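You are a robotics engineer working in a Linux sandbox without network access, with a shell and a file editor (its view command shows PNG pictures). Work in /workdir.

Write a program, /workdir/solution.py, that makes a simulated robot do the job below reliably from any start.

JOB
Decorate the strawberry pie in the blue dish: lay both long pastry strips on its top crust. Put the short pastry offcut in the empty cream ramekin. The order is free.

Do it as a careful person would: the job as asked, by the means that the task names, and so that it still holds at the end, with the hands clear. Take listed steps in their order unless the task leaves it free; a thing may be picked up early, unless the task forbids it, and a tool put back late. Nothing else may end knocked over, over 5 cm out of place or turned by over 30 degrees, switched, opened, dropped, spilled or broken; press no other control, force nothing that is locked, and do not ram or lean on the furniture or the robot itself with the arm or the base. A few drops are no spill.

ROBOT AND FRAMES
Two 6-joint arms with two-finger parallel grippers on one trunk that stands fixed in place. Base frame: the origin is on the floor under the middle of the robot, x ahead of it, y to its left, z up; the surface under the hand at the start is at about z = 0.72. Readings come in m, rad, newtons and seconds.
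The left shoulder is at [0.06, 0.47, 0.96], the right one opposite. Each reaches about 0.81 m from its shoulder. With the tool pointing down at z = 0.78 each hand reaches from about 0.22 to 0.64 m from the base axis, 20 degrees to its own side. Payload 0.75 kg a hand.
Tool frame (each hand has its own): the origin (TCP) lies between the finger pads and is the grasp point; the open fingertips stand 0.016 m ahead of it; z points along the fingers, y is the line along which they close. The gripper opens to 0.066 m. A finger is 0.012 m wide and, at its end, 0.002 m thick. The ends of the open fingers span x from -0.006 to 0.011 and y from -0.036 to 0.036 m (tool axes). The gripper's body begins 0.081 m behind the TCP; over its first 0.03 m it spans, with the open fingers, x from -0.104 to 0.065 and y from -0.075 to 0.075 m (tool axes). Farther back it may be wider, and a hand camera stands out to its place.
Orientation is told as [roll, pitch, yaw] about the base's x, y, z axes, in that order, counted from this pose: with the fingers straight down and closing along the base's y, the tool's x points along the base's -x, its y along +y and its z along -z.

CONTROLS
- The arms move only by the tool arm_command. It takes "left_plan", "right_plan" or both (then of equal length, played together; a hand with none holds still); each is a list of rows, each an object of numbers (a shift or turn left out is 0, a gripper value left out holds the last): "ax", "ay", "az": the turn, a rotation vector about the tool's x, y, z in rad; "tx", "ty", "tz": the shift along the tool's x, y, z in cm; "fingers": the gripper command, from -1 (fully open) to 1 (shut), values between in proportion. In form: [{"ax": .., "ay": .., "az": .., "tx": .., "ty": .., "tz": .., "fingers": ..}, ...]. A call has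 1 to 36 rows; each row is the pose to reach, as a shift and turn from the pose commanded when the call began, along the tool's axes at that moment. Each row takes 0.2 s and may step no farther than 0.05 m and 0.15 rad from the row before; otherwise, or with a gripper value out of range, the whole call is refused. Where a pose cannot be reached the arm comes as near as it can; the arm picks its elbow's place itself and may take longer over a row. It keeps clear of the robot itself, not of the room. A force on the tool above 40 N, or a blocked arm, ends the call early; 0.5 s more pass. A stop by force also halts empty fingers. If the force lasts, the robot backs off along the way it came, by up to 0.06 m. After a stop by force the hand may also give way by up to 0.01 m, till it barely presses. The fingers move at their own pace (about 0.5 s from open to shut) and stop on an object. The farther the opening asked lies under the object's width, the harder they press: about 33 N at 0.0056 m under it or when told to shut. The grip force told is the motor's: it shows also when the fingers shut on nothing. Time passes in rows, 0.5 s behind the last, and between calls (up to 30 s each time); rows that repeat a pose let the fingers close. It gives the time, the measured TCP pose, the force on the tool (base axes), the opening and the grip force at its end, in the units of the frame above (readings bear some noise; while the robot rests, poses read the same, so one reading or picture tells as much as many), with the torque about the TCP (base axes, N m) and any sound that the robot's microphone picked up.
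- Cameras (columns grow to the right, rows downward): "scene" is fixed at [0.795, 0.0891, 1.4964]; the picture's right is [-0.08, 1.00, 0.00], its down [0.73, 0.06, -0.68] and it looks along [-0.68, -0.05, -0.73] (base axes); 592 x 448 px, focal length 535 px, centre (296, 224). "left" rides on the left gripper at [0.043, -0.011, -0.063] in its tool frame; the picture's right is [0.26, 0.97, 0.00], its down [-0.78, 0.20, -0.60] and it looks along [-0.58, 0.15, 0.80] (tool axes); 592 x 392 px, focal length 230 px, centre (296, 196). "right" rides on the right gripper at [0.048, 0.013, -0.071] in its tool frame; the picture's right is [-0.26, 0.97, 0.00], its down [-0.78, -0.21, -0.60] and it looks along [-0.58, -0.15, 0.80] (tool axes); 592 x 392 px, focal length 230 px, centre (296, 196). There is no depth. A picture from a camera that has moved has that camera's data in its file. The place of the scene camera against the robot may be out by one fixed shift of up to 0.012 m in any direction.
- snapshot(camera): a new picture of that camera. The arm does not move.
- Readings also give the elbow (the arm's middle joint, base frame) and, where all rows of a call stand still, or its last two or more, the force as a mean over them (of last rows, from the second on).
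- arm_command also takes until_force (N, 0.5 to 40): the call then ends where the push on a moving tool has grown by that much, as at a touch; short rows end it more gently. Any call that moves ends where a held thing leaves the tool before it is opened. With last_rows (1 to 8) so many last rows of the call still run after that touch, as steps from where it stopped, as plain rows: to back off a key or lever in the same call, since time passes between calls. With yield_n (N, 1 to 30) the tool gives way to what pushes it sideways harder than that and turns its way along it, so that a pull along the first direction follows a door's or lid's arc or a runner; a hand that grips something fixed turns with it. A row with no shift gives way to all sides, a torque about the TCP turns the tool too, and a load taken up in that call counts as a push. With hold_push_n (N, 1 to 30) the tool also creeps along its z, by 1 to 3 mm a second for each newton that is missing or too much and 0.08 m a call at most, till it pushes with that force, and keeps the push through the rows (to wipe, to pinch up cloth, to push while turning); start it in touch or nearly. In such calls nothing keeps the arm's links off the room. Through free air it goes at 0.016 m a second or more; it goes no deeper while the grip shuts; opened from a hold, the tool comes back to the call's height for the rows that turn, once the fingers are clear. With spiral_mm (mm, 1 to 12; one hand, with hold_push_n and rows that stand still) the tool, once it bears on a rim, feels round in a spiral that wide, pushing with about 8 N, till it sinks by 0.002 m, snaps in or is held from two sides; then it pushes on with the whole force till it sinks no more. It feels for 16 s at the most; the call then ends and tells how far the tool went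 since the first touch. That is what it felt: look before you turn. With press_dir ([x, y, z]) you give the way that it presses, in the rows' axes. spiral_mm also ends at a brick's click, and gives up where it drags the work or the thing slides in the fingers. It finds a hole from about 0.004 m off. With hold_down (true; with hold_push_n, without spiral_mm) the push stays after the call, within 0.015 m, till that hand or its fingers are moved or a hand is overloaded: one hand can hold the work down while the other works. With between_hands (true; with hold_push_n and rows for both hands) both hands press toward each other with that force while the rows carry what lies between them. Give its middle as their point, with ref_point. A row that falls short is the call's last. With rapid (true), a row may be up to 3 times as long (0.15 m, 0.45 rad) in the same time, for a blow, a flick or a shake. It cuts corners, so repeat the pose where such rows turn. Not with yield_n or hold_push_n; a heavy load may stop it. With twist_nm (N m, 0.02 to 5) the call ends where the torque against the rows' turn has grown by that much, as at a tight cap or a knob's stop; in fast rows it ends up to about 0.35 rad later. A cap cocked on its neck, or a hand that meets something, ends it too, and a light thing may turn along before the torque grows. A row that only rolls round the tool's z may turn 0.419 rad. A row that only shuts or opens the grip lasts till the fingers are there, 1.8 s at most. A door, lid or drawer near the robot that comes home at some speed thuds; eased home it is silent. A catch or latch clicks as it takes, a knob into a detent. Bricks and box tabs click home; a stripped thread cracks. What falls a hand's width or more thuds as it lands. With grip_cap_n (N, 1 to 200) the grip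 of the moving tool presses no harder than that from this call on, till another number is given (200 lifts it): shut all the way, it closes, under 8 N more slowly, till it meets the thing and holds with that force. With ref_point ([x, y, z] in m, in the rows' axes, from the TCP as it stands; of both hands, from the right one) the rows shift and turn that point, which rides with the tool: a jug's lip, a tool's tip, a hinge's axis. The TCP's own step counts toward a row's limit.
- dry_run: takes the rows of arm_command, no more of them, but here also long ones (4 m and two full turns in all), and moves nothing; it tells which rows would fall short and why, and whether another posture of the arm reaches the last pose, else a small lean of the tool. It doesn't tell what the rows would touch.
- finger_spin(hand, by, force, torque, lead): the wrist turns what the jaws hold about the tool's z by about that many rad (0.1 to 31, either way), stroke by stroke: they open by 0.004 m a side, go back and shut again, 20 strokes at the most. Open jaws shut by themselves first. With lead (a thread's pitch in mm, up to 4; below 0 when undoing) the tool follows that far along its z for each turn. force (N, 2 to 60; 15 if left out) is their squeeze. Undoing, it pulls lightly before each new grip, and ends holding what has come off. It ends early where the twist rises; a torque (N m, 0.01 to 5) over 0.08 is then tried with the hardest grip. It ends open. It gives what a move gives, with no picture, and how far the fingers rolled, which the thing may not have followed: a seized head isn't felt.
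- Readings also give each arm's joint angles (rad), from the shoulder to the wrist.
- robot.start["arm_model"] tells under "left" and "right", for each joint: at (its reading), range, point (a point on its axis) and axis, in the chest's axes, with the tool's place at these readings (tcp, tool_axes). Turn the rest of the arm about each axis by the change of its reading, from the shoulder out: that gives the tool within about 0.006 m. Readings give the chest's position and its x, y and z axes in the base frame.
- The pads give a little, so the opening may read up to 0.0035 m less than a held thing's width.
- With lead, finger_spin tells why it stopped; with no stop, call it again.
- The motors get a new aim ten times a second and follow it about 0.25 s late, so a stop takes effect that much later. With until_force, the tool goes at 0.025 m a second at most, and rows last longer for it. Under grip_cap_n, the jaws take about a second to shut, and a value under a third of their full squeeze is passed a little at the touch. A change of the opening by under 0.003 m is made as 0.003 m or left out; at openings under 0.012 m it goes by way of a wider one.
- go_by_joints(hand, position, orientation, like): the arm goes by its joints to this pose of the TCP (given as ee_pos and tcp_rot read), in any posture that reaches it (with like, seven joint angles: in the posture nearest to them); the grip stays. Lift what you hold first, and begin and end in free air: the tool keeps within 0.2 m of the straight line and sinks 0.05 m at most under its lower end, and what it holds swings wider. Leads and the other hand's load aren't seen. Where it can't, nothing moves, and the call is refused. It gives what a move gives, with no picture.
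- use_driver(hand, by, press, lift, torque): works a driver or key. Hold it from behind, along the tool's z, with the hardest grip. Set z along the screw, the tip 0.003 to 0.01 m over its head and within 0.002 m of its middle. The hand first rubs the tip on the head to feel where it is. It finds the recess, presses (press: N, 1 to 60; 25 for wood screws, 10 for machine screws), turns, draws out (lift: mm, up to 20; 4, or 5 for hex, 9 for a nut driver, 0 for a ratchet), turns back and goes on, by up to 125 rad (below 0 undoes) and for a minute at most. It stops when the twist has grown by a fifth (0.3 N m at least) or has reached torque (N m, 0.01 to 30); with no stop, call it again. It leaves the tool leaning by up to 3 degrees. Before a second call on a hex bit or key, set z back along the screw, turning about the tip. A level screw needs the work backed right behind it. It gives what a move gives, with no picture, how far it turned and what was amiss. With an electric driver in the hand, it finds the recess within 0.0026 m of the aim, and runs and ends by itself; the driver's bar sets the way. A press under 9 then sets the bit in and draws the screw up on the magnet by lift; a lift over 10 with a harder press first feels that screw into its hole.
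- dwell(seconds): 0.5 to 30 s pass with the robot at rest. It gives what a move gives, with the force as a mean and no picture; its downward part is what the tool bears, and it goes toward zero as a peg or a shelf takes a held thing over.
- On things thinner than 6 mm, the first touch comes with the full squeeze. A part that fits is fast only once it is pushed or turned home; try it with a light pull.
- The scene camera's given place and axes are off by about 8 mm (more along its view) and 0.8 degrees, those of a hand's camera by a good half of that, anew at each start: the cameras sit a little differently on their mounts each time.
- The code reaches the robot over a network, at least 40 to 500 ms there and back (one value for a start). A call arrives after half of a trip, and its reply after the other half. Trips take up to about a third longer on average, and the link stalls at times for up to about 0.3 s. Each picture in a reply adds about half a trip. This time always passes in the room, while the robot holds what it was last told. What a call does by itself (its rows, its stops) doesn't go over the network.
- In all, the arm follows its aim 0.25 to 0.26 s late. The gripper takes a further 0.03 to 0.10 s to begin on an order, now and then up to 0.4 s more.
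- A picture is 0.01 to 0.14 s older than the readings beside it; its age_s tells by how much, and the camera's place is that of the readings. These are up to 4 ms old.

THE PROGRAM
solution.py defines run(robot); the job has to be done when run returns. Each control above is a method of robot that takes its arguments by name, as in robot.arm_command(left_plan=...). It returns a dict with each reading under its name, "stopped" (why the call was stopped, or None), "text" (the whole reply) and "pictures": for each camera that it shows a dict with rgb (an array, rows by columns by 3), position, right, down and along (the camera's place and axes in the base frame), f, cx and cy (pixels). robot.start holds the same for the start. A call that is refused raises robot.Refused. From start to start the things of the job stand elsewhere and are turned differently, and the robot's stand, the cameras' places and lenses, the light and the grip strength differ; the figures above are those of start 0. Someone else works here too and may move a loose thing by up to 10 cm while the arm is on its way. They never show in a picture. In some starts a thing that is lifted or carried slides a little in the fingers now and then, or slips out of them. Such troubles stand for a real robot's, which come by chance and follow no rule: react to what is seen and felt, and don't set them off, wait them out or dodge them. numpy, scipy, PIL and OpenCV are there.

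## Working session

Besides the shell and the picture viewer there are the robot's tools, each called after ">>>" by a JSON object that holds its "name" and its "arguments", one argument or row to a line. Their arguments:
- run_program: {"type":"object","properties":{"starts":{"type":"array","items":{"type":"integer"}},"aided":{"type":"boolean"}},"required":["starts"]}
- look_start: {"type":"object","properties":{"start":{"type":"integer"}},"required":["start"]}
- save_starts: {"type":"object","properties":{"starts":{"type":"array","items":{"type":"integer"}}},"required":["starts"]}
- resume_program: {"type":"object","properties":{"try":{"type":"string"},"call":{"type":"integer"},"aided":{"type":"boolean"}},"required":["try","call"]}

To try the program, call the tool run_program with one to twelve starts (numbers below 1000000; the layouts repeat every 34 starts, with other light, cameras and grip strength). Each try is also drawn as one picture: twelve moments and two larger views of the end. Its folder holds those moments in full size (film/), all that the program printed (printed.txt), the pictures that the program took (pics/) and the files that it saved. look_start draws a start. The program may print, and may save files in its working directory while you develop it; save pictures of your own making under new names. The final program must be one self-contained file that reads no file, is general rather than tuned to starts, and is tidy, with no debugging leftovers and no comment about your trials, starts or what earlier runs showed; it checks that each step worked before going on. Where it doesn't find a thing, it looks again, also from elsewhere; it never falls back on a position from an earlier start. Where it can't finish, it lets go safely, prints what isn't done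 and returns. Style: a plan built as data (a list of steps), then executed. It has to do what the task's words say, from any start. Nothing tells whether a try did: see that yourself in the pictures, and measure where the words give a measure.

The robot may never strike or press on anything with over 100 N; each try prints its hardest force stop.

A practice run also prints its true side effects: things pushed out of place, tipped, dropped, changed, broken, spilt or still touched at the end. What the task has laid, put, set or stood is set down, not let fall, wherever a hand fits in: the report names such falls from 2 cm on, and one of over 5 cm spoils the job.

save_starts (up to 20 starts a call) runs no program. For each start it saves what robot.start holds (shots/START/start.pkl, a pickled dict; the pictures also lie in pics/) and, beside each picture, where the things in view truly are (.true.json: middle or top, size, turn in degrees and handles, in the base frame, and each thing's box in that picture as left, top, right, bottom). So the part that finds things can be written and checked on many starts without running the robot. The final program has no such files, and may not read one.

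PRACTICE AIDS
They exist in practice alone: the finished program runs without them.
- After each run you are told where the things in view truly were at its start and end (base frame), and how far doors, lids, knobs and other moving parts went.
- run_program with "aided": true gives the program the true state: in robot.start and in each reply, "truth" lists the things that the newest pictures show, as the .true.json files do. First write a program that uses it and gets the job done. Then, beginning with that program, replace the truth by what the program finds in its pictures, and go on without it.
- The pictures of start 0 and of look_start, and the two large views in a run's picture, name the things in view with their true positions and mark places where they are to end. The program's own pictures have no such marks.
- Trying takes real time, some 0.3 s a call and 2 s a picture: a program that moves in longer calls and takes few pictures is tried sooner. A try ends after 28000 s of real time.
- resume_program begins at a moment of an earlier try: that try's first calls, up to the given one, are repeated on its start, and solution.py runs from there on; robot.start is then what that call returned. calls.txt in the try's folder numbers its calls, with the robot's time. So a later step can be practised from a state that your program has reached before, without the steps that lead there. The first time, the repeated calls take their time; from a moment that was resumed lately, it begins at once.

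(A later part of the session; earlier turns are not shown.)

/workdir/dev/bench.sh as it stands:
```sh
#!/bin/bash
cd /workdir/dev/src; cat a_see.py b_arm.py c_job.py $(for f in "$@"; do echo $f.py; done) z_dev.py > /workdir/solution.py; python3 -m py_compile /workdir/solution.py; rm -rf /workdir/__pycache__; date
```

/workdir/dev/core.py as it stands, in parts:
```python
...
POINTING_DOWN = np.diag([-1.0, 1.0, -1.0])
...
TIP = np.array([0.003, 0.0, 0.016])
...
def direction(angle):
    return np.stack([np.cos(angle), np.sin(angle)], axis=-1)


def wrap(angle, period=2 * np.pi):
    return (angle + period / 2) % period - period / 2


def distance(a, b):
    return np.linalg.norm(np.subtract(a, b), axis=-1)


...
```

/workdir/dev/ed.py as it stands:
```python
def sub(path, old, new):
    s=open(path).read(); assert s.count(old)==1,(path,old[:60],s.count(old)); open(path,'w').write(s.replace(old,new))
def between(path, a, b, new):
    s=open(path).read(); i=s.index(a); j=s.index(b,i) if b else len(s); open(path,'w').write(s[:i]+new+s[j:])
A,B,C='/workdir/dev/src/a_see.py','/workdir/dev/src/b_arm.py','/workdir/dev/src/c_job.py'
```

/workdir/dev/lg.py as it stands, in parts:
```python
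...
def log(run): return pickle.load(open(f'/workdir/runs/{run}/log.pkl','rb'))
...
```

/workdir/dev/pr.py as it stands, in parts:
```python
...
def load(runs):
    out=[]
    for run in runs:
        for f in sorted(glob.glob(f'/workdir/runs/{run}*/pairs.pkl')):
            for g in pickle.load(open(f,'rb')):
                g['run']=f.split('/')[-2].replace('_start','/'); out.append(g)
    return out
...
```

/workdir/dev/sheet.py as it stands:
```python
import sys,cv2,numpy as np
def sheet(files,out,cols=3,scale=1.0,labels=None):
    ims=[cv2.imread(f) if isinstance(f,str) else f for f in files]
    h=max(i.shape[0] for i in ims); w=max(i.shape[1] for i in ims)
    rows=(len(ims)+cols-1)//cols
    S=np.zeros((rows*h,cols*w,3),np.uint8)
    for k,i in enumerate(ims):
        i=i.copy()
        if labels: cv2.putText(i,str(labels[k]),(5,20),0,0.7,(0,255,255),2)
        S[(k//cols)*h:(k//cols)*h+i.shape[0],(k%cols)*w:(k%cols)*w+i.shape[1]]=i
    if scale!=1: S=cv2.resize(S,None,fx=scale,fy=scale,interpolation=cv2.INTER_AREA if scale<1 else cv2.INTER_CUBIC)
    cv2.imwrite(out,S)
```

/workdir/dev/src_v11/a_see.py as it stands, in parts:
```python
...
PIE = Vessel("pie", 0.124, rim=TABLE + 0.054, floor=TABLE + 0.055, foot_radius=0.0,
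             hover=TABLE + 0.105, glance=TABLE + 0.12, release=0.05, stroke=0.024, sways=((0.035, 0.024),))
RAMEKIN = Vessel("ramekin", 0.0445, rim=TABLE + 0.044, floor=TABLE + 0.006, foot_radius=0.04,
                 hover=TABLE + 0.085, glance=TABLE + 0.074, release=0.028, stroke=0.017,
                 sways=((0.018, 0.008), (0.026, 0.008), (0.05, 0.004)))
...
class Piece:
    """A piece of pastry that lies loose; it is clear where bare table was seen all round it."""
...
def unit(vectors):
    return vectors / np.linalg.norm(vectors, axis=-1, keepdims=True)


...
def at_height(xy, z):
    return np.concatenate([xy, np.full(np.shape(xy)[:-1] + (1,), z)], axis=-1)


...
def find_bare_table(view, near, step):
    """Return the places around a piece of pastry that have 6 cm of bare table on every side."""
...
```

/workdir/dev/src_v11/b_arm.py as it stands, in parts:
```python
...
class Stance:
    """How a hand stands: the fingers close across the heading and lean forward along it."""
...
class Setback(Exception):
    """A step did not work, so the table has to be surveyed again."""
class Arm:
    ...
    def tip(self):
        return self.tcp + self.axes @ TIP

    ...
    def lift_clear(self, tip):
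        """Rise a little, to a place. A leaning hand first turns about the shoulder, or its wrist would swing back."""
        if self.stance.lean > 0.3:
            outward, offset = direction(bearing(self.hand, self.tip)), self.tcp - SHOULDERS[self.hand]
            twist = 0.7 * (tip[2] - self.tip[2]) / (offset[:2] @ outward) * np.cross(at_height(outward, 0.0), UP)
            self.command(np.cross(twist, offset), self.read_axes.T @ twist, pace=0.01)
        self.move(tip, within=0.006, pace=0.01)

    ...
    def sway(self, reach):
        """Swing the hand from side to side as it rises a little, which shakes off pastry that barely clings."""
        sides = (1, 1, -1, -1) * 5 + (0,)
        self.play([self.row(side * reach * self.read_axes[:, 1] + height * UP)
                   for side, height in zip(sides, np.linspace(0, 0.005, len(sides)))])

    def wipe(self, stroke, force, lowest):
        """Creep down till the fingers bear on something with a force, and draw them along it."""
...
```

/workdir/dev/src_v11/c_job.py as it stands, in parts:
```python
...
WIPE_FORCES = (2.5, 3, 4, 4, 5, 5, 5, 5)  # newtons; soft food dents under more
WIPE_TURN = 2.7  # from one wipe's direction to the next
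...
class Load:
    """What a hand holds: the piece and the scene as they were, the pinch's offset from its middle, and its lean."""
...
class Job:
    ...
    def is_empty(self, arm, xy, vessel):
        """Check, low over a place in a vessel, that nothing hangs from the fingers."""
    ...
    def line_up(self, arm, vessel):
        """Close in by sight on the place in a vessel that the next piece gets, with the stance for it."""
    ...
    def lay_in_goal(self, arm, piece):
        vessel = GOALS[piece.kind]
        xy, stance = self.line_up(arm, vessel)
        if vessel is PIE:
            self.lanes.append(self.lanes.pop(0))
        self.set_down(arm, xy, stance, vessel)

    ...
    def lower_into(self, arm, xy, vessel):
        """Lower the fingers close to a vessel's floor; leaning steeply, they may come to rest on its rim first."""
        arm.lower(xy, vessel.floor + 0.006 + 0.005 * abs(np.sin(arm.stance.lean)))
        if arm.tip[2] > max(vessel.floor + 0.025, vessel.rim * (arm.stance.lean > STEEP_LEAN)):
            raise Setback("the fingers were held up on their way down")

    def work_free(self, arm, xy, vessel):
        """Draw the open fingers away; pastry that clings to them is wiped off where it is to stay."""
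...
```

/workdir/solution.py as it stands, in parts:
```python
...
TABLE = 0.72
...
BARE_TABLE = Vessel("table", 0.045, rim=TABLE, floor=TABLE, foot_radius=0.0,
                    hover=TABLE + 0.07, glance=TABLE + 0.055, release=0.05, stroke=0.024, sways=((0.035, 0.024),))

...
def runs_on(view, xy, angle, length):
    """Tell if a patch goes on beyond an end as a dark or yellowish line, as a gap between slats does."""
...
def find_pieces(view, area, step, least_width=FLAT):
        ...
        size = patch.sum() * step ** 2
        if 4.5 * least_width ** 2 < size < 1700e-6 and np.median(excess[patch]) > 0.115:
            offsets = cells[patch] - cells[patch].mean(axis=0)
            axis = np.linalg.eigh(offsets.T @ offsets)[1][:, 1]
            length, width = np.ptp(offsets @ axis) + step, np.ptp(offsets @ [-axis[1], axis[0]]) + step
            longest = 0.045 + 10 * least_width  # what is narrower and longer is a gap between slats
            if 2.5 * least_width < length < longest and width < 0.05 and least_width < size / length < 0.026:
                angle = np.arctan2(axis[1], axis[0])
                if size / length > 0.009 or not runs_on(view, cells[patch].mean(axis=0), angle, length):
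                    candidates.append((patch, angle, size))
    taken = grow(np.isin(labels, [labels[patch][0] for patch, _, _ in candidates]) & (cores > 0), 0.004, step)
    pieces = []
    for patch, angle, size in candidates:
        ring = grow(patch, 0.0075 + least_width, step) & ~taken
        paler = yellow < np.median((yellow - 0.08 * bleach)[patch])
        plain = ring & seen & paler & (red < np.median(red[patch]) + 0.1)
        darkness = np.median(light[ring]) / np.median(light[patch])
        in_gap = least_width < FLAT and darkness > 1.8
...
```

```bash
cd /workdir; python3 - <<'E'
import pickle,numpy as np
R=pickle.load(open('dev/gaps3.pkl','rb'))
for r in sorted(R,key=lambda r:r[4]):
    print(r[0],r[1],r[2],r[3],r[4],r[5],'w%.1f L%.0f'%(r[6]*1e3,r[7]*1e3),np.round(np.array(r[8]).T,2).tolist())
E
```

```text
086_start236 192 left 0.0035 False False w6.5 L51 [[0.17000000178813934, 0.10000000149011612, 0.14000000059604645], [-0.6200000047683716, 1.1299999952316284, -0.5400000214576721], [-0.7200000286102295, 0.9300000071525574, -0.6800000071525574]]
086_start238 6 right 0.0065 False False w7.1 L47 [[0.28999999165534973, 0.07999999821186066, 0.20000000298023224], [-0.14000000059604645, 0.8199999928474426, 1.3200000524520874], [-0.17000000178813934, 0.75, 1.0299999713897705]]
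086_start238 6 right 0.0035 False False w6.6 L57 [[0.2800000011920929, 0.07999999821186066, 0.1899999976158142], [-0.10999999940395355, 0.8199999928474426, 1.350000023841858], [-0.15000000596046448, 0.75, 1.2200000286102295]]
086_start238 6 right 0.0035 False False w4.5 L33 [[0.1599999964237213, 0.07000000029802322, 0.05999999865889549], [0.47999998927116394, 1.3600000143051147, 1.0], [0.1899999976158142, 0.9100000262260437, 0.6399999856948853]]
086_start238 8 right 0.0035 False False w5.1 L58 [[0.25999999046325684, 0.0, 0.029999999329447746], [-0.019999999552965164, 0.0, 0.7599999904632568], [-0.03999999910593033, 0.0, 0.7400000095367432]]
086_start238 69 left 0.0035 False False w3.5 L73 [[0.17000000178813934, 0.0, 0.019999999552965164], [1.1399999856948853, 0.0, 1.2300000190734863], [0.5699999928474426, 0.0, 0.8500000238418579]]
086_start238 116 left 0.0035 False False w4.1 L73 [[0.1899999976158142, 0.10999999940395355, 0.03999999910593033], [0.46000000834465027, 0.3499999940395355, 1.9900000095367432], [0.07000000029802322, -0.10000000149011612, 1.2899999618530273]]
086_start238 119 left 0.0035 False False w3.9 L32 [[0.18000000715255737, 0.11999999731779099, 0.10000000149011612], [0.36000001430511475, 0.10999999940395355, 1.2100000381469727], [0.09000000357627869, -0.38999998569488525, 0.7200000286102295]]
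086_start240 3 scene 0.0035 False False w4.0 L25 [[0.14000000059604645, 0.0, 0.10999999940395355], [0.699999988079071, 1.0199999809265137, 0.7200000286102295], [0.5199999809265137, 0.9300000071525574, 0.5899999737739563]]
086_start240 9 right 0.0035 False False w5.6 L74 [[0.28999999165534973, 0.0, 0.05999999865889549], [0.3100000023841858, 0.0, 0.8100000023841858], [0.27000001072883606, 0.0, 0.7200000286102295]]
086_start240 110 left 0.0035 False False w3.6 L68 [[0.18000000715255737, -0.029999999329447746, -0.0], [0.5099999904632568, 0.4300000071525574, 1.5299999713897705], [0.4000000059604645, -0.05000000074505806, 1.090000033378601]]
086_start240 165 scene 0.0035 False False w3.9 L30 [[0.15000000596046448, -0.0, 0.10000000149011612], [0.6399999856948853, 0.949999988079071, 0.7699999809265137], [0.44999998807907104, 0.8700000047683716, 0.5899999737739563]]
086_start243 6 right 0.0035 False False w4.1 L23 [[0.1899999976158142, 0.05000000074505806, 0.07999999821186066], [0.6200000047683716, 1.649999976158142, 0.5400000214576721], [0.4099999964237213, 1.2100000381469727, 0.4000000059604645]]
086_start245 2 scene 0.0035 False True w6.3 L55 [[0.1599999964237213, -0.0, 0.03999999910593033], [0.05000000074505806, 1.0099999904632568, 0.27000001072883606], [0.019999999552965164, 0.8600000143051147, 0.23000000417232513]]
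086_start245 157 scene 0.0035 False True w6.1 L54 [[0.15000000596046448, -0.009999999776482582, 0.05000000074505806], [0.05000000074505806, 1.1100000143051147, 0.30000001192092896], [0.029999999329447746, 0.949999988079071, 0.25999999046325684]]
086_start246 160 right 0.0035 False False w4.0 L16 [[0.17000000178813934, 0.07000000029802322, 0.029999999329447746], [0.7699999809265137, 1.0099999904632568, 1.25], [0.4399999976158142, 0.8199999928474426, 1.0199999809265137]]
086_start246 208 right 0.0035 False False w5.0 L49 [[0.1899999976158142, 0.07000000029802322, 0.05999999865889549], [0.25999999046325684, 0.8100000023841858, 0.9399999976158142], [0.23000000417232513, 0.7200000286102295, 0.8600000143051147]]
086_start246 210 right 0.0035 False False w4.1 L14 [[0.20999999344348907, 0.0, 0.05000000074505806], [0.1599999964237213, 0.0, 1.5], [0.10999999940395355, 0.0, 1.1399999856948853]]
086_start246 210 right 0.0035 False False w4.9 L12 [[0.1899999976158142, 0.0, 0.03999999910593033], [0.3799999952316284, 0.0, 1.4800000190734863], [0.3199999928474426, 0.0, 1.3200000524520874]]
086_start247 111 left 0.0035 False True w4.1 L77 [[0.23000000417232513, 0.10999999940395355, 0.009999999776482582], [0.5, 1.2599999904632568, 2.130000114440918], [0.07999999821186066, 0.9100000262260437, 1.4700000286102295]]
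086_start247 113 left 0.0035 False False w3.5 L26 [[0.14000000059604645, 0.07000000029802322, 0.09000000357627869], [-0.2199999988079071, 1.0700000524520874, 0.3700000047683716], [-0.5799999833106995, -0.10999999940395355, 0.25]]
088_start251 178 scene 0.0065 False False w7.3 L85 [[0.15000000596046448, 0.10000000149011612, 0.009999999776482582], [0.3499999940395355, 0.46000000834465027, 0.07999999821186066], [0.3199999928474426, 0.4300000071525574, 0.03999999910593033]]
089_start251 72 scene 0.0065 False False w8.1 L89 [[0.15000000596046448, 0.10000000149011612, 0.009999999776482582], [0.3700000047683716, 0.4399999976158142, 0.10000000149011612], [0.3499999940395355, 0.4099999964237213, 0.07999999821186066]]
090_start217 3 scene 0.0035 False False w3.7 L40 [[0.14000000059604645, -0.009999999776482582, 0.07000000029802322], [0.5799999833106995, 1.0299999713897705, 0.5799999833106995], [0.5299999713897705, 0.8899999856948853, 0.5199999809265137]]
090_start246 162 right 0.0035 False False w5.1 L21 [[0.1899999976158142, 0.09000000357627869, 0.09000000357627869], [0.6399999856948853, 0.5699999928474426, 0.8600000143051147], [0.4000000059604645, 0.3799999952316284, 0.6800000071525574]]
090_start250 110 left 0.0035 False False w3.7 L57 [[0.1899999976158142, 0.09000000357627869, 0.009999999776482582], [0.4000000059604645, 0.23999999463558197, 1.309999942779541], [0.10999999940395355, -0.11999999731779099, 1.0199999809265137]]
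090_start250 112 left 0.0035 False False w3.5 L25 [[0.17000000178813934, 0.07999999821186066, 0.07000000029802322], [-0.07000000029802322, 1.090000033378601, 1.4199999570846558], [-0.36000001430511475, -0.07999999821186066, 0.8399999737739563]]
090_start251 270 scene 0.0065 False False w8.4 L87 [[0.14000000059604645, 0.10000000149011612, 0.0], [0.3700000047683716, 0.46000000834465027, 0.07999999821186066], [0.3499999940395355, 0.4399999976158142, 0.07000000029802322]]
090_start256 230 scene 0.0065 False False w8.8 L106 [[0.14000000059604645, 0.11999999731779099, -0.0], [0.49000000953674316, 0.6600000262260437, 0.11999999731779099], [0.47999998927116394, 0.6299999952316284, 0.07000000029802322]]
086_start243 9 right 0.0035 True True w7.4 L74 [[0.10999999940395355, -0.0, 0.029999999329447746], [0.8600000143051147, -0.07999999821186066, 0.6399999856948853], [0.5699999928474426, -0.4300000071525574, 0.15000000596046448]]
086_start246 208 right 0.0035 True True w4.2 L34 [[0.12999999523162842, 0.05000000074505806, 0.009999999776482582], [0.20000000298023224, 1.350000023841858, 0.36000001430511475], [0.05999999865889549, 1.2400000095367432, 0.3199999928474426]]
086_start246 213 right 0.0065 True False w7.2 L30 [[0.17000000178813934, 0.2199999988079071, -0.05000000074505806], [-0.11999999731779099, 0.30000001192092896, -0.38999998569488525], [-0.1899999976158142, 0.10000000149011612, -0.41999998688697815]]
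086_start246 213 right 0.0035 True False w4.2 L19 [[0.15000000596046448, 0.03999999910593033, 0.019999999552965164], [0.18000000715255737, 1.3200000524520874, 0.28999999165534973], [0.05000000074505806, 1.2400000095367432, 0.20000000298023224]]
088_start251 195 left 0.0035 True False w6.9 L77 [[0.09000000357627869, 0.0, 0.009999999776482582], [0.28999999165534973, 0.0, 1.0199999809265137], [0.14000000059604645, 0.0, 1.0]]
090_start242 147 right 0.0035 True False w8.9 L29 [[0.1899999976158142, -0.009999999776482582, 0.019999999552965164], [-0.7200000286102295, -0.1599999964237213, 0.9900000095367432], [-0.7599999904632568, -0.17000000178813934, 0.6600000262260437]]
093_start242 59 right 0.0065 True False w8.6 L52 [[0.23000000417232513, 0.0, 0.07999999821186066], [0.4300000071525574, 0.009999999776482582, 1.5700000524520874], [0.20999999344348907, 0.0, 1.2400000095367432]]
093_start242 59 right 0.0035 True False w8.2 L57 [[0.23000000417232513, 0.0, 0.07999999821186066], [0.4699999988079071, 0.0, 1.5399999618530273], [0.2199999988079071, 0.0, 1.2799999713897705]]
093_start242 64 scene 0.0065 True True w8.1 L43 [[0.20000000298023224, 0.0, 0.05000000074505806], [0.36000001430511475, -0.0, 1.0199999809265137], [0.20000000298023224, -0.009999999776482582, 0.5199999809265137]]
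093_start242 64 scene 0.0035 True True w7.9 L46 [[0.20000000298023224, 0.0, 0.05000000074505806], [0.3700000047683716, -0.0, 1.0299999713897705], [0.20999999344348907, -0.009999999776482582, 0.550000011920929]]
```

```bash
cd /workdir; python3 - <<'E'
import sys; sys.path.insert(0,'dev')
from ed import *
sub(A,"""                if size / length > 0.009 or not runs_on(view, cells[patch].mean(axis=0), angle, length):
""","""                stout = size / length > 0.0055 + 0.04 * length
                if stout or not runs_on(view, cells[patch].mean(axis=0), angle, length):
""")
sub(A,"""                    hover=TABLE + 0.07, glance=TABLE + 0.055, release=0.05, stroke=0.024, sways=((0.035, 0.024),))""",
"""                    hover=TABLE + 0.07, glance=TABLE + 0.055, release=0.028, stroke=0.017,
                    sways=((0.018, 0.008), (0.035, 0.008)))""")
E
dev/build.sh final; awk 'length>120' solution.py; dev/bench.sh probe; cat dev/src/probe.py dev/src/z_dev.py
```

```text
1284 /workdir/solution.py
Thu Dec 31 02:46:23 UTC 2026


# ---- development probes
def _state(arm, r=None):
    r = r or arm.robot.snapshot(camera=arm.hand)
    T = [t for t in r.get("truth", []) if t["name"] in ("pastry strip", "pastry offcut")]
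    if not T: return "?"
    t = max(T, key=lambda t: t["top_z"] - 0.3 * max(distance(t["centre"][:2], arm.tip[:2]) - 0.03, 0)); c = np.array(t["corners"])
    d = distance(t["centre"][:2], arm.tip[:2])
    if d > 0.11: return "gone"
    held = t["top_z"] > arm.tip[2] - 0.012
    return ("H" if held else "f") + f"{distance(c[:, None], c).max()*1000:.0f}" + ("" if held or t["centre"][2] < 0.76 else f"^{t['top_z']*1000-775:.0f}")
def _wrap(cls, name, after=None, before=None):
    f = getattr(cls, name)
    def g(*a, **k):
        if before: before(*a)
        r = f(*a, **k)
        if after: after(r, *a)
        return r
    g.__name__ = name; setattr(cls, name, g)
_say = lambda *a: print(*a, end=" ")
_AIDED = lambda arm: "truth" in arm.robot.start
def _before(job, arm, p):
    if "vary" in globals(): vary(job, arm, p)
_wrap(Job, "straddle", lambda r, job, arm, p: _say(f"{p.kind[0]}{p.xy[0]*100:.0f}{arm.hand[0].upper()}" + (f" l{np.degrees(arm.stance.lean):.0f}" if abs(arm.stance.lean - 0.03) > 0.03 else "") + (f" @{r[1]*1000:.0f}" if abs(r[1]) > 0.006 else "") + f" {r[2]*1000:.1f}"), _before)
_wrap(Arm, "squeeze", lambda r, arm, w: _say(f">{w*1000:.1f}" + ("" if r else "!")))
_wrap(Job, "set_down", before=lambda job, arm, xy, st, v: _say(">" + v.name[0], _state(arm) if _AIDED(arm) else ""))
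_wrap(Job, "lay_in_goal", lambda r, job, arm, p: print("ok"))
_wrap(Arm, "wipe", lambda r, arm, *a: _say("w"))
_checks = []
_paf = pastry_at_fingers
def pastry_at_fingers(arm):
    n = len(arm.robot.log); s = _paf(arm); R = [r for name, k, r in arm.robot.log[n:] if name == "snapshot"]
    st = _state(arm, R[-1]) if _AIDED(arm) else ""
    view = arm.look(R[-1]["pictures"][arm.hand], level=False)
    zone = beyond_fingers(view, arm.tcp, arm.axes, arm.opening); hit = s
    s = count_changes(view, View(R[0]["pictures"][arm.hand]), zone) if len(R) > 1 else (read_pixels(view.yellow, zone) > arm.load.piece.yellow - 0.08).sum()
    _checks.append(dict(rgbs=[r["pictures"][arm.hand]["rgb"] for r in R], zone=beyond_fingers(view, arm.tcp, arm.axes, arm.opening), state=st, score=s, ref=arm.load.piece.yellow))
    _pickle.dump(_checks, open("checks.pkl", "wb")); _say(f"{st}:{s:.0f}")
    return hit


# ---- development recorder
import pickle as _pickle, time as _time, traceback as _tb
np.set_printoptions(precision=4, suppress=True)
class _Rec:
    def __init__(s, r): s.r = r; s.start = r.start; s.Refused = r.Refused; s.log = [("start", None, r.start)]
    def __getattr__(s, n):
        def f(**k):
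            r = getattr(s.r, n)(**k)
            tag = "/".join(fr.name for fr in _tb.extract_stack()[:-1] if fr.name not in ("<module>", "run", "execute", "f", "command", "look"))
            s.log.append((n, dict(k, tag=tag), r))
            if r.get("stopped") and "left the tool" not in r["stopped"]: print("  STOP", len(s.log) - 1, tag.split("/")[-3:], r["stopped"])
            return r
        return f
_run = run
def run(robot):
    rec = _Rec(robot); t = _time.time()
    try: _run(rec)
    finally:
        print("calls", len(rec.log), "real", round(_time.time() - t)); _pickle.dump(rec.log, open("log.pkl", "wb"))
```

>>> {"name": "run_program", "arguments": {
  "starts": [242,251,149,153,246,108],
  "aided": true
}}

```text
start 242: the program ran to its end; ended at 686 s after 496 calls; force stops 0; side effects: none; picture: runs/094_start242/film.png
truly, at the start (base frame, m): pastry offcut middle [0.671, 0.077, 0.722]; ramekin middle [0.615, -0.097, 0.743], turned 6.0 degrees; pastry strip middle [0.581, 0.126, 0.722]; strawberry pie middle [0.378, 0.36, 0.753]; pastry strip middle [0.646, 0.201, 0.722]; pie dish middle [0.38, 0.358, 0.751], turned 45.0 degrees; baking sheet middle [0.396, 0.368, 0.729], turned 45.0 degrees
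truly, at the end (base frame, m): pastry offcut middle [0.648, -0.166, 0.732]; ramekin middle [0.645, -0.161, 0.743], turned 6.0 degrees; pastry strip middle [0.365, 0.325, 0.782]; strawberry pie middle [0.378, 0.36, 0.753]; pastry strip middle [0.405, 0.419, 0.779]; pie dish middle [0.38, 0.358, 0.751], turned 45.0 degrees; baking sheet middle [0.396, 0.368, 0.729], turned 45.0 degrees
s65L l24 17.1 >11.1 >p H36 f47^14:0 ok
s58L l16 13.5 >8.8 >p H29 f44^15:0 ok
o68L l42 14.7 >5.6! >t H37 H37:324 w H34:247 w f42:0 Setback: the offcut is not where it was.
o48R l32 46.8 >15.6 gone:0 Setback: the offcut did not come up.
o48L l16 32.5 >15.2 gone:0 Setback: the offcut did not come up.
o48R l24 31.1 >14.2! >11.4 gone:0 Setback: the offcut did not come up.
o47L l16 17.6 >5.0 >t H49 f45:0 Setback: the offcut is not where it was.
o44L 13.6 >5.0! >t H46 f46:0 o47R l18 12.6 >5.0! >r H66 f57:0 ok
calls 497 real 1029

start 251: the program ran to its end; ended at 480 s after 373 calls; force stops 0; side effects: ramekin was pushed out of place; picture: runs/094_start251/film.png
truly, at the start (base frame, m): pastry offcut middle [0.671, 0.077, 0.722]; ramekin middle [0.647, -0.142, 0.743], turned -91.0 degrees; pastry strip middle [0.581, 0.126, 0.722]; strawberry pie middle [0.378, 0.36, 0.753]; pastry strip middle [0.646, 0.201, 0.722]; pie dish middle [0.38, 0.358, 0.751], turned 45.0 degrees; baking sheet middle [0.396, 0.368, 0.729], turned 45.0 degrees
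truly, at the end (base frame, m): pastry offcut middle [0.606, -0.149, 0.732]; ramekin middle [0.595, -0.169, 0.743], turned -98.0 degrees; pastry strip middle [0.363, 0.328, 0.783]; strawberry pie middle [0.378, 0.36, 0.753]; pastry strip middle [0.406, 0.409, 0.778]; pie dish middle [0.38, 0.358, 0.751], turned 45.0 degrees; baking sheet middle [0.396, 0.368, 0.729], turned 45.0 degrees
s64L l24 17.0 >11.0! >8.2! >6.2! >p H45 f47^25:1 ok
s57L l18 13.5 >8.7 >p H29 f45^15:0 ok
o66L l44 14.0 >5.3! >t H41 f39:0 o46R l16 10.4 >4.5! >4.2 >r H40 H44:226 w H43:234 w H42:221 w H43:604 w f45:0 ok
calls 374 real 854

start 149: the program ran to its end; ended at 243 s after 226 calls; force stops 0; side effects: none; picture: runs/094_start149/film.png
truly, at the start (base frame, m): pastry offcut middle [0.671, 0.077, 0.722]; ramekin middle [0.647, -0.142, 0.743], turned -91.0 degrees; pastry strip middle [0.581, 0.125, 0.722]; strawberry pie middle [0.378, 0.36, 0.753]; pastry strip middle [0.646, 0.201, 0.722]; pie dish middle [0.38, 0.358, 0.751], turned 45.0 degrees; baking sheet middle [0.396, 0.368, 0.729], turned 45.0 degrees
truly, at the end (base frame, m): pastry offcut middle [0.677, -0.192, 0.731]; ramekin middle [0.674, -0.187, 0.743], turned -90.0 degrees; pastry strip middle [0.361, 0.332, 0.783]; strawberry pie middle [0.378, 0.36, 0.753]; pastry strip middle [0.4, 0.366, 0.781]; pie dish middle [0.38, 0.358, 0.751], turned 45.0 degrees; baking sheet middle [0.396, 0.368, 0.729], turned 45.0 degrees
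s67L l24 16.9 >11.0! >10.0 >p H48 f44^16:0 ok
s59L l16 12.8 >8.3! >5.0 >p H36 f53^15:0 ok
o65L l42 13.9 >5.3 >t H39 f35:0 o44R l22 12.6 >6.2 >r H39 f40:0 ok
calls 227 real 360

start 153: the program ran to its end; ended at 315 s after 233 calls; force stops 0; side effects: none; picture: runs/094_start153/film.png
truly, at the start (base frame, m): pastry offcut middle [0.671, 0.077, 0.722]; ramekin middle [0.57, -0.103, 0.743], turned -26.0 degrees; pastry strip middle [0.581, 0.126, 0.722]; strawberry pie middle [0.378, 0.36, 0.753]; pastry strip middle [0.646, 0.201, 0.722]; pie dish middle [0.38, 0.358, 0.751], turned 45.0 degrees; baking sheet middle [0.396, 0.368, 0.729], turned 45.0 degrees
truly, at the end (base frame, m): pastry offcut middle [0.56, -0.104, 0.731]; ramekin middle [0.567, -0.105, 0.743], turned -26.0 degrees; pastry strip middle [0.359, 0.326, 0.783]; strawberry pie middle [0.378, 0.36, 0.753]; pastry strip middle [0.417, 0.386, 0.781]; pie dish middle [0.38, 0.358, 0.751], turned 45.0 degrees; baking sheet middle [0.396, 0.368, 0.729], turned 45.0 degrees
s65L l24 17.5 >11.4! >6.6 >p H42 f44^17:0 ok
s58L l16 13.4 >8.7 >p H29 f46^16:0 ok
o67L l42 14.6 >5.5 >t H34 f29:0 o50R l24 15.8 >8.3! >7.3 >r H38 f38:0 ok
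calls 234 real 410

start 246: the program ran to its end; ended at 179 s after 168 calls; force stops 0; side effects: none; picture: runs/094_start246/film.png
truly, at the start (base frame, m): pastry offcut middle [0.289, -0.388, 0.722]; ramekin middle [0.242, -0.154, 0.743], turned 97.0 degrees; pastry strip middle [0.337, -0.298, 0.722]; strawberry pie middle [0.572, -0.096, 0.753]; pastry strip middle [0.413, -0.364, 0.722]; pie dish middle [0.57, -0.098, 0.751], turned -45.0 degrees; baking sheet middle [0.58, -0.113, 0.729], turned -45.0 degrees
truly, at the end (base frame, m): ramekin middle [0.242, -0.155, 0.743], turned 96.0 degrees; pastry strip middle [0.627, -0.117, 0.782]; strawberry pie middle [0.572, -0.096, 0.753]; pastry strip middle [0.568, -0.093, 0.78]; pie dish middle [0.57, -0.098, 0.751], turned -45.0 degrees; baking sheet middle [0.58, -0.113, 0.729], turned -45.0 degrees
o28R 14.3 >10.7 >r H33 f36:0 ok
s40R 16.9 >12.6! >10.2 >p H49 f65^24:0 ok
s32R 14.4 >10.7 >p H38 f65^24:0 ok
calls 169 real 310

start 108: the program ran to its end; ended at 251 s after 218 calls; force stops 0; side effects: none; picture: runs/094_start108/film.png
truly, at the start (base frame, m): pastry offcut middle [0.671, 0.077, 0.722]; ramekin middle [0.684, -0.159, 0.743], turned 76.0 degrees; pastry strip middle [0.581, 0.125, 0.722]; strawberry pie middle [0.378, 0.36, 0.753]; pastry strip middle [0.646, 0.201, 0.722]; pie dish middle [0.38, 0.358, 0.751], turned 45.0 degrees; baking sheet middle [0.396, 0.368, 0.729], turned 45.0 degrees
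truly, at the end (base frame, m): pastry offcut middle [0.684, -0.163, 0.732]; ramekin middle [0.675, -0.166, 0.743], turned 77.0 degrees; pastry strip middle [0.361, 0.329, 0.783]; strawberry pie middle [0.378, 0.36, 0.753]; pastry strip middle [0.403, 0.388, 0.781]; pie dish middle [0.38, 0.358, 0.751], turned 45.0 degrees; baking sheet middle [0.396, 0.368, 0.729], turned 45.0 degrees
s63L l22 16.9 >11.0 >p H35 f46^14:0 ok
s56L l16 13.6 >8.8 >p H29 f46^16:0 ok
o65L l42 14.0 >5.3! >t f38 f40:0 o45R l20 11.3 >5.3 >r H42 f42:0 ok
calls 219 real 334
```

```bash
cd /workdir; cat dev/rk.py; for s in 251 149 242 108 153; do echo == $s; python3 dev/rk.py 094_start$s | cut -c1-170 | head -30; done
```

```text
import sys; sys.path.insert(0,'/workdir/dev')
from lg import *
for run in sys.argv[1:]:
    print(run); last=None; li=0
    for i,(n,k,r) in enumerate(log(run)):
        for t in r.get('truth',[]):
            if t['name']=='ramekin':
                c=np.array(t['centre'][:2])
                if last is None or np.linalg.norm(c-last)>0.003: print('  ',li,'-',i,short(k) if k else '',c); last=c
                li=i
== 251
094_start251
   0 - 0  [ 0.647 -0.142]
   205 - 206 set_opening/play [ 0.643 -0.143]
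   237 - 238 wipe/play [ 0.642 -0.154]
   239 - 240 move/play [ 0.641 -0.157]
   240 - 241 move/play [ 0.631 -0.149]
   272 - 273 wipe/play [ 0.619 -0.141]
   274 - 275 move/play [ 0.615 -0.143]
   275 - 276 move/play [ 0.618 -0.154]
   309 - 310 wipe/play [ 0.62 -0.16]
   311 - 312 move/play [ 0.614 -0.169]
   312 - 313 move/play [ 0.607 -0.164]
   345 - 346 wipe/play [ 0.6   -0.157]
   346 - 347 lift_clear/play [ 0.596 -0.154]
   347 - 348 move/play [ 0.594 -0.159]
   348 - 349 move/play [ 0.595 -0.169]
== 149
094_start149
   0 - 0  [ 0.647 -0.142]
   183 - 184 move/play [ 0.685 -0.185]
   195 - 196 set_opening/play [ 0.68  -0.188]
   198 - 199 move/play [ 0.676 -0.189]
== 242
094_start242
   0 - 0  [ 0.615 -0.097]
   243 - 244 swing/play [ 0.618 -0.102]
   244 - 245 carry/look_at_scene [ 0.643 -0.148]
   245 - 246 move/play [ 0.649 -0.159]
   472 - 473 move/play [ 0.645 -0.16 ]
== 108
094_start108
   0 - 0  [ 0.684 -0.159]
   187 - 188 set_opening/play [ 0.681 -0.162]
   189 - 190 sway/play [ 0.679 -0.165]
   191 - 192 move/play [ 0.676 -0.166]
== 153
094_start153
   0 - 0  [ 0.57  -0.103]
   207 - 208 move/play [ 0.567 -0.105]
```

```bash
cd /workdir; cat dev/pose.py; python3 dev/pose.py 094_start251 196 250 | cut -c1-200
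```

```text
import sys; sys.path.insert(0,'/workdir/dev')
from lg import *
import core
run,a,b=sys.argv[1],int(sys.argv[2]),int(sys.argv[3])
for i,(n,k,r) in enumerate(log(run)):
    if a<=i<=b and n=='arm_command':
        h='left' if 'left_plan' in k else 'right'; A=core.Rotation.from_euler('xyz',r[h+'_tcp_rot']).as_matrix()@core.POINTING_DOWN; p=np.array(r[h+'_ee_pos']); row=k[h+'_plan'][-1]
        note=[l for l in r['text'].split('\n') if 'short' in l or 'reach' in l]
        print(i,k['tag'].split('/')[-2],len(k[h+'_plan']),np.round([row.get(a,0)*10 for a in ('tx','ty','tz')]).astype(int),np.round((p+A@core.TIP)*1000).astype(int),'h%.2f l%.2f'%(core.wrap(np.arctan2(A[1,1],A[0,1])-np.pi/2),np.arccos(-A[2,2])),'R%.0f'%(1000*core.distance(p+A@core.WRIST,core.SHOULDERS[h])),np.round(r[h+'_wrist_force']).astype(int),np.round(r[h+'_joint angles'],2)[[0,1,3,4,5,6]] if len(sys.argv)>4 else '',note[0][:100] if note else '')
198 move 1 [19  3 15] [ 658 -143  787] h0.53 l0.56 R571 [-25 -14   3]  
201 lower 1 [6 2 8] [ 657 -139  782] h0.53 l0.56 R572 [6 2 4]  
202 lower 1 [7 0 7] [ 657 -139  773] h0.53 l0.56 R571 [6 3 6]  
203 lower 1 [7 0 8] [ 654 -139  762] h0.54 l0.55 R570 [5 3 5]  
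204 lower 1 [ 5 -2  9] [ 653 -140  752] h0.54 l0.55 R570 [2 0 5]  
205 lower 1 [ 2 -1  5] [ 651 -141  741] h0.54 l0.54 R570 [-22 -11   7]  
206 set_opening 2 [0 0 0] [ 654 -140  743] h0.54 l0.55 R570 [-1  0  5]  
207 lift_clear 1 [-5  0 -4] [ 654 -140  744] h0.54 l0.55 R571 [0 0 2]  
208 move 1 [-4  0 -6] [ 654 -141  743] h0.54 l0.55 R571 [ 6  4 -3]  
209 move 1 [-5  1 -7] [ 652 -143  743] h0.54 l0.54 R571 [ 4  2 -6]  
210 move 1 [-7  1 -6] [ 652 -142  744] h0.54 l0.54 R570 [29 15 -8]  
211 move 1 [-6  0 -5] [ 655 -141  751] h0.54 l0.55 R570 [28 15 -8]  
212 sway 21 [-3  0 -4] [ 656 -142  757] h0.54 l0.56 R570 [19  9 -8]  
213 lift_clear 1 [-2  0 -1] [ 655 -141  757] h0.54 l0.56 R570 [13  6 -9]  
214 sway 21 [-3  0 -4] [ 655 -141  763] h0.54 l0.56 R570 [28 14 -8]  
215 lift_clear 2 [-11   0 -10] [ 657 -140  774] h0.54 l0.57 R569 [-2 -2 -8]  
216 move 1 [-3  2 -9] [ 655 -140  783] h0.54 l0.55 R571 [-2 -1 -8]  
217 sway 21 [-3  0 -4] [ 657 -140  792] h0.54 l0.55 R572 [12  5 -8]  
218 move 7 [-17   8   2] [ 669 -115  830] h1.08 l0.90 R570 [-24  -8   5]  
219 move 2 [25 -1 14] [ 666 -118  803] h1.08 l0.88 R571 [-25  -7   5]  
220 set_opening 2 [0 0 0] [ 667 -119  802] h1.08 l0.88 R572 [-20  -6   5]  
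222 set_opening 2 [0 0 0] [ 667 -119  802] h1.08 l0.88 R572 [-21  -8   4]  
224 move 5 [ -2   4 -27] [ 650 -145  792] h0.53 l0.52 R571 [-5 -3 -6]  
225 move 2 [-18   4 -20] [ 654 -141  815] h0.54 l0.54 R572 [-1 -1 -9]  
227 move 2 [20 -1 21] [ 654 -140  815] h0.54 l0.55 R571 [-2 -1  3]  
228 move 2 [21 -2 21] [ 649 -142  793] h0.54 l0.52 R571 [-1  0  5]  
229 move 1 [ 5 -2  5] [ 647 -143  786] h0.54 l0.51 R571 [5 4 6]  
231 lower 1 [ 4 -1  9] [ 646 -144  773] h0.54 l0.50 R570 [-8 -4  4]  
232 lower 1 [ 3 -1 10] [ 647 -144  762] h0.54 l0.51 R570 [-16  -8   5]  
233 lower 1 [ 3  0 10] [ 647 -144  750] h0.54 l0.50 R571 [-22 -11   6]  
234 lower 1 [1 0 6] [ 651 -142  745] h0.54 l0.51 R574 [-3 -1  5]  
235 lower 1 [3 0 2] [ 652 -142  745] h0.54 l0.52 R574 [7 4 4]  
236 lower 1 [3 1 1] [ 651 -143  742] h0.54 l0.53 R572 [24 14  2]  
237 wipe 1 [1 0 1] [ 651 -143  742] h0.54 l0.53 R571 [4 2 5]  
238 wipe 5 [  0 -17  -1] [ 656 -152  742] h0.55 l0.53 R571 [-12  -3   6]  
239 lift_clear 1 [-4  0 -4] [ 657 -153  742] h0.54 l0.52 R572 [6 4 3]  
240 move 2 [-3 14 -7] [ 653 -153  740] h0.52 l0.52 R571 [24 10 -5]  
241 move 2 [-5 12 -8] [ 643 -143  740] h0.54 l0.49 R570 [12  5 -7]  
242 move 2 [-9 -2 -7] [ 643 -141  742] h0.54 l0.50 R571 [ 6  4 -8]  
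243 move 2 [-7 -4 -6] [ 648 -140  752] h0.54 l0.52 R571 [24 13 -7]  
244 sway 21 [-2  0 -4] [ 650 -144  758] h0.54 l0.52 R570 [18  9 -9]  
245 lift_clear 1 [0 0 0] [ 650 -143  758] h0.54 l0.52 R570 [17  9 -8]  
246 sway 21 [-2  0 -4] [ 650 -144  763] h0.54 l0.52 R570 [ 7  4 -7]  
247 lift_clear 2 [-10   0 -10] [ 653 -141  775] h0.54 l0.54 R570 [13  6 -7]  
248 move 1 [-1  1 -9] [ 651 -142  785] h0.54 l0.53 R570 [26 14 -8]  
249 sway 21 [-3  0 -4] [ 650 -144  789] h0.54 l0.52 R570 [ 5  1 -6]  
250 move 1 [ -5   2 -10] [ 647 -143  796] h0.54 l0.51 R571 [ 0 -1 -8]  
```

```bash
cd /workdir; cat dev/lg.py
```

```text
import sys,pickle,cv2,numpy as np
sys.path.insert(0,'/workdir/dev')
from sheet import sheet
np.set_printoptions(precision=4,suppress=True,linewidth=190)
def log(run): return pickle.load(open(f'/workdir/runs/{run}/log.pkl','rb'))
def short(k): return '/'.join(k['tag'].split('/')[-2:])
def pics(run,a=0,b=10000): return [(i,short(k),list(r['pictures'].values())[0]) for i,(n,k,r) in enumerate(log(run)) if n=='snapshot' and a<=i<=b]
if __name__=='__main__':
    run,mode=sys.argv[1:3]; a,b=(int(sys.argv[3]),int(sys.argv[4])) if len(sys.argv)>3 else (0,10000)
    if mode in('pics','crop'):
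        P=pics(run,a,b); f=(lambda im:im) if mode=='pics' else (lambda im:im[0:260,166:426])
        sheet([f(p['rgb'])[...,::-1] for i,t,p in P],'/workdir/dev/view/a.png',4 if mode=='pics' else 7,0.7 if mode=='pics' else 1,[f'{i} {t.split("/")[-1]}' for i,t,p in P])
    else:
        for i,(n,k,r) in enumerate(log(run)):
            if not(a<=i<=b) or i==0: continue
            if n=='snapshot':
                if mode in('truth','all'):
                    for t in r.get('truth',[]):
                        if 'corners' in t and 'pastry' in t['name']:
                            c=np.array(t['corners']); print(i,short(k),t['name'][7:],t['centre'],'top',t['top_z'],'sides',np.round(np.linalg.norm(c-np.roll(c,1,0),axis=1)*1000)[:2])
                elif mode=='calls': print(i,'snap')
            elif mode in('calls','all'):
                h='left' if 'left_plan' in k else 'right'; row=k[h+'_plan'][-1]
                print(i,short(k),h[0],len(k[h+'_plan']),np.round([row.get(a,0)*10 for a in ('tx','ty','tz')],1),'t',r['time'],r[h+'_ee_pos'],'F',r[h+'_wrist_force'],r[h+'_gripper_width'],r['stopped'] or '')
```

```bash
cd /workdir; cat > dev/wipes.py <<'E'
import sys,glob; sys.path.insert(0,'/workdir/dev')
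from lg import *
import core
from core import *
def rk(r):
    t=[t for t in r.get('truth',[]) if t['name']=='ramekin']
    return np.array(t[0]['centre'][:2]) if t else None
for f in sorted(sum([glob.glob(f'/workdir/runs/{a}/log.pkl') for a in sys.argv[1:]],[])):
    run=f.split('/')[-2]; L=log(run)
    for i,(n,k,r) in enumerate(L):
        if n!='arm_command' or not k['tag'].endswith('wipe/play'): continue
        h='left' if 'left_plan' in k else 'right'
        if len(k[h+'_plan'])<3: continue
        A=Rotation.from_euler('xyz',r[h+'_tcp_rot']).as_matrix()@POINTING_DOWN; p=np.array(r[h+'_ee_pos'])+A@TIP
        c=rk(L[i-1][2])
        if c is None or distance(c,p[:2])>0.05: continue
        hd=wrap(np.arctan2(A[1,1],A[0,1])-np.pi/2); lean=np.arccos(-A[2,2]); F=direction(hd+np.array([0,np.pi/2]))
        row=k[h+'_plan'][-1]; st=(A@[row['tx'],row['ty'],row['tz']])[:2]*10
        j=next(j for j in range(i,len(L)) if L[j][0]=='snapshot'); j2=next((j for j in range(j+3,len(L)) if L[j][0]=='snapshot'),j)
        off=[t for t in L[j][2].get('truth',[]) if 'offcut' in t['name']]
        p0=np.array(L[i-1][2][h+'_ee_pos'])+A@TIP
        e=rk(L[j][2]); 
        print(run,i,'lean %.2f z%.0f'%(lean,p0[2]*1e3),'tip-c',(F@(p0[:2]-c)*1e3).round(),'stroke',(F@st).round(),'wipe moved',(F@(rk(r)-c)*1e3).round() if rk(r) is not None else None,'all',(F@(e-c)*1e3).round() if e is not None else None,'top',off[0]['top_z'] if off else None)
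E
python3 dev/wipes.py '07*' '08*' '09*' 2>&1 | tail -60
```

```text
071_start153 396 lean 0.46 z734 tip-c [12.  4.] stroke [-15.   7.] wipe moved [-10.   2.] all [-16.   4.] top 0.803
071_start153 424 lean 0.37 z733 tip-c [7. 4.] stroke [ 11. -13.] wipe moved [ 7. -8.] all [  7. -10.] top 0.806
071_start153 452 lean 0.43 z734 tip-c [8. 3.] stroke [-4. 16.] wipe moved [-3.  1.] all [-6. 10.] top 0.805
071_start153 483 lean 0.39 z732 tip-c [8. 3.] stroke [ -3. -17.] wipe moved [-2. -5.] all [ -3. -13.] top 0.727
074_start217 344 lean 0.56 z741 tip-c [14. -4.] stroke [-15.   8.] wipe moved [-11.   1.] all [-15.   2.] top 0.791
074_start217 382 lean 0.42 z735 tip-c [ 9. -0.] stroke [ 10. -13.] wipe moved [10. -8.] all [  6. -11.] top 0.763
074_start220 294 lean 0.04 z730 tip-c [ 3. -5.] stroke [-15.   7.] wipe moved [-9.  5.] all [-10.   3.] top 0.781
074_start220 449 lean 0.13 z733 tip-c [ 3. -3.] stroke [-15.   7.] wipe moved [-5.  5.] all [-7.  2.] top 0.781
086_start239 64 lean 0.04 z729 tip-c [-5. -3.] stroke [-15.   7.] wipe moved [-6.  3.] all [-11.   2.] top 0.732
090_start251 241 lean 0.63 z746 tip-c [11. -4.] stroke [-15.   8.] wipe moved [-12.   1.] all [-14.   3.] top 0.736
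091_start242 127 lean 0.48 z737 tip-c [ 8. -6.] stroke [15. -7.] wipe moved [0. 0.] all [-16.  -2.] top 0.734
094_start251 238 lean 0.53 z742 tip-c [ 9. -3.] stroke [ -0. -17.] wipe moved [-5. -8.] all [-12.   3.] top 0.798
094_start251 273 lean 0.52 z742 tip-c [ 8. -3.] stroke [ 0. 17.] wipe moved [-5. 12.] all [-13.   1.] top 0.799
094_start251 310 lean 0.53 z741 tip-c [10. -3.] stroke [ -0. -17.] wipe moved [-0. -6.] all [-14.  -0.] top 0.8
094_start251 346 lean 0.41 z738 tip-c [ 7. -1.] stroke [ 0. 17.] wipe moved [-1.  8.] all [-12.  -0.] top 0.74
```

```bash
cd /workdir; python3 - <<'E'
import sys; sys.path.insert(0,'dev')
from ed import *
between(C,"    def work_free(self","    # ---- ending",'''    def work_free(self, arm, xy, vessel):
        """Draw the open fingers away; pastry that clings to them is wiped off where it is to stay."""
        first = xy
        for count, force in enumerate((None, *WIPE_FORCES)):
            if force:
                xy = self.line_up(arm, vessel)[0] if vessel is RAMEKIN else first
                self.lower_into(arm, xy, vessel)
                # The ramekin slides along under the fingers, so a wipe takes it back if it has strayed.
                strayed = distance(xy, first) > 0.008
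                way = unit(first - xy) if strayed else direction(arm.stance.heading + count * WIPE_TURN)
                arm.wipe(vessel.stroke * way, force, vessel.floor - 0.008)
                xy = arm.tip[:2] if vessel is RAMEKIN else first
            for height, reach in vessel.sways:
                if vessel.floor + height > arm.tip[2]:
                    arm.lift_clear(at_height(xy, vessel.floor + height))
                arm.sway(reach)
            if self.is_empty(arm, xy, vessel):
                return
        raise Setback(f"the {arm.load.piece.kind} clings to the fingers")

''')
E
cat dev/src/resume.py; grep -n "" runs/094_start251/calls.txt | sed -n 160,200p | cut -c1-110; python3 - <<'E'
import sys; sys.path.insert(0,'/workdir/dev')
from lg import *
for i,(n,k,r) in enumerate(log('094_start251')):
    if 160<i<200: print(i,k['tag'][-70:])
E
```

```text
# ---- resume helper: strips are done
_Job_init = Job.__init__
def _init(self, robot):
    if len(robot.start.get("pictures", {})) < 3:
        start = dict(robot.start); pictures = {}
        for c in ("scene", "left", "right"):
            r = robot.snapshot(camera=c); pictures[c] = r["pictures"][c]
        start.update({k: v for k, v in r.items() if k != "pictures"}); start["pictures"] = pictures
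        robot.start = start; robot.log[0] = ("start", None, start)
    _Job_init(self, robot); self.laid["strip"] = 2
    self.handled_spots = [np.array([0.44, 0.04])]
Job.__init__ = _init
160:160 195.4 s snapshot
161:161 196.8 s arm_command
162:162 196.9 s snapshot
163:163 201.5 s arm_command
164:164 203.0 s arm_command
165:165 203.9 s arm_command
166:166 207.7 s arm_command
167:167 208.6 s arm_command
168:168 212.2 s arm_command
169:169 213.3 s arm_command
170:170 213.6 s snapshot
171:171 215.1 s arm_command
172:172 215.3 s snapshot
173:173 216.9 s arm_command
174:174 217.8 s arm_command
175:175 217.9 s snapshot
176:176 219.0 s arm_command
177:177 219.9 s arm_command
178:178 220.8 s arm_command
179:179 221.7 s arm_command
180:180 222.6 s arm_command
181:181 223.5 s arm_command
182:182 223.7 s snapshot
183:183 224.7 s arm_command
184:184 225.6 s arm_command
185:185 227.1 s arm_command
186:186 228.0 s arm_command
187:187 229.0 s arm_command
188:188 230.7 s arm_command
189:189 230.9 s snapshot
190:190 231.8 s arm_command
191:191 232.7 s arm_command
192:192 234.0 s arm_command
193:193 234.9 s arm_command
194:194 235.8 s arm_command
195:195 238.6 s arm_command
196:196 238.8 s snapshot
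197:197 239.2 s snapshot
198:198 240.5 s arm_command
199:199 240.8 s snapshot
200:200 241.1 s snapshot
161 ork_free/is_empty/pastry_at_fingers/pastry_at_fingers/set_opening/play
162 set_down/let_go/work_free/is_empty/pastry_at_fingers/pastry_at_fingers
163 /_run_code/lay_on_table/g/set_down/let_go/work_free/is_empty/move/play
164 _run_module_as_main/_run_code/clear_way_for/travel/rise/move/play
165 _run_module_as_main/_run_code/clear_way_for/travel/rise/move/play
166 _run_module_as_main/_run_code/clear_way_for/travel/move/play
167 _run_module_as_main/_run_code/clear_way_for/travel/move/play
168 e_as_main/_run_code/pinch/g/straddle/hover_over_piece/travel/move/play
169 e_as_main/_run_code/pinch/g/straddle/hover_over_piece/travel/move/play
170 _run_module_as_main/_run_code/pinch/g/straddle/hover_over_piece
171 n_module_as_main/_run_code/pinch/g/straddle/hover_over_piece/move/play
172 _run_module_as_main/_run_code/pinch/g/straddle/hover_over_piece
173 _run_module_as_main/_run_code/pinch/g/straddle/move/play
174 _run_module_as_main/_run_code/pinch/g/straddle/move/play
175 _run_module_as_main/_run_code/pinch/g/straddle
176 _run_module_as_main/_run_code/pinch/g/straddle/lower/play
177 _run_module_as_main/_run_code/pinch/g/straddle/lower/play
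178 _run_module_as_main/_run_code/pinch/g/straddle/lower/play
179 _run_module_as_main/_run_code/pinch/g/straddle/lower/play
180 _run_module_as_main/_run_code/pinch/g/straddle/lower/play
181 _run_module_as_main/_run_code/pinch/g/straddle/play
182 _run_module_as_main/_run_code/pinch/look_at_scene
183 _run_module_as_main/_run_code/pinch/g/squeeze/play
184 _run_module_as_main/_run_code/pinch/g/squeeze/play
185 _run_module_as_main/_run_code/pinch/g/squeeze/play
186 _run_module_as_main/_run_code/pinch/g/squeeze/play
187 _run_module_as_main/_run_code/pinch/g/squeeze/play
188 _run_module_as_main/_run_code/pinch/set_opening/play
189 _run_module_as_main/_run_code/pinch
190 _run_module_as_main/_run_code/pinch/g/squeeze/play
191 _run_module_as_main/_run_code/pinch/g/squeeze/play
192 _run_module_as_main/_run_code/pinch/g/squeeze/play
193 _run_module_as_main/_run_code/pinch/g/squeeze/play
194 _run_module_as_main/_run_code/pinch/g/squeeze/play
195 _run_module_as_main/_run_code/carry_to_goal/carry/swing/play
196 _run_module_as_main/_run_code/carry_to_goal/carry/look_at_scene
197 _run_module_as_main/_run_code/g/lay_in_goal/line_up
198 _run_module_as_main/_run_code/g/lay_in_goal/line_up/move/play
199 _run_module_as_main/_run_code/g/lay_in_goal/line_up
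```

```bash
cd /workdir; cat > dev/src/rs2.py <<'E'


# ---- resume helper: the right hand holds the offcut over the ramekin
def run(robot):
    start = dict(robot.start); pictures = {}
    for c in ("scene", "left", "right"):
        r = robot.snapshot(camera=c); pictures[c] = r["pictures"][c]
    start.update({k: v for k, v in r.items() if k != "pictures"}); start["pictures"] = pictures
    robot.start = start; robot.log[0] = ("start", None, start)
    job = Job(robot); job.laid["strip"] = 2; arm = job.arms["right"]
    T = {t["name"]: t for t in robot.snapshot(camera="scene")["truth"]}
    job.vessels = {RAMEKIN: np.array(T["ramekin"]["centre"][:2]), PIE: np.array(T["pie dish"]["centre"][:2])}
    job.bare_table = find_bare_table(job.scene, np.array([0.5, 0.05]), 0.004)
    A = arm.read_axes; arm.stance = Stance(wrap(np.arctan2(A[1, 1], A[0, 1]) - np.pi / 2), np.arccos(-A[2, 2]))
    piece = Piece(np.array([0.46, 0.04]), 0.0, 400e-6, True, None, 0.3, "offcut")
    arm.load = Load(piece, job.scene, 0.0, 0.28)
    job.lay_in_goal(arm, piece)
E
dev/bench.sh probe rs2
```

```text
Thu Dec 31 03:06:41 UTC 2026
```

>>> {"name": "resume_program", "arguments": {
  "try": "094_start251",
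  "call": 195,
  "aided": true
}}

```text
start 251: the program ran to its end; ended at 386 s after 115 calls; force stops 0; side effects: none; picture: runs/095_start251/film.png
truly, at the start (base frame, m): pastry offcut middle [0.671, 0.077, 0.722]; ramekin middle [0.647, -0.142, 0.743], turned -91.0 degrees; pastry strip middle [0.581, 0.126, 0.722]; strawberry pie middle [0.378, 0.36, 0.753]; pastry strip middle [0.646, 0.201, 0.722]; pie dish middle [0.38, 0.358, 0.751], turned 45.0 degrees; baking sheet middle [0.396, 0.368, 0.729], turned 45.0 degrees
truly, at the end (base frame, m): pastry offcut middle [0.64, -0.155, 0.73]; ramekin middle [0.64, -0.161, 0.743], turned -85.0 degrees; pastry strip middle [0.363, 0.328, 0.783]; strawberry pie middle [0.378, 0.36, 0.753]; pastry strip middle [0.406, 0.409, 0.778]; pie dish middle [0.38, 0.358, 0.751], turned 45.0 degrees; baking sheet middle [0.396, 0.368, 0.729], turned 45.0 degrees
>r H41 H44:187 w H42:191 w f49:0 ok
calls 116 real 313
```

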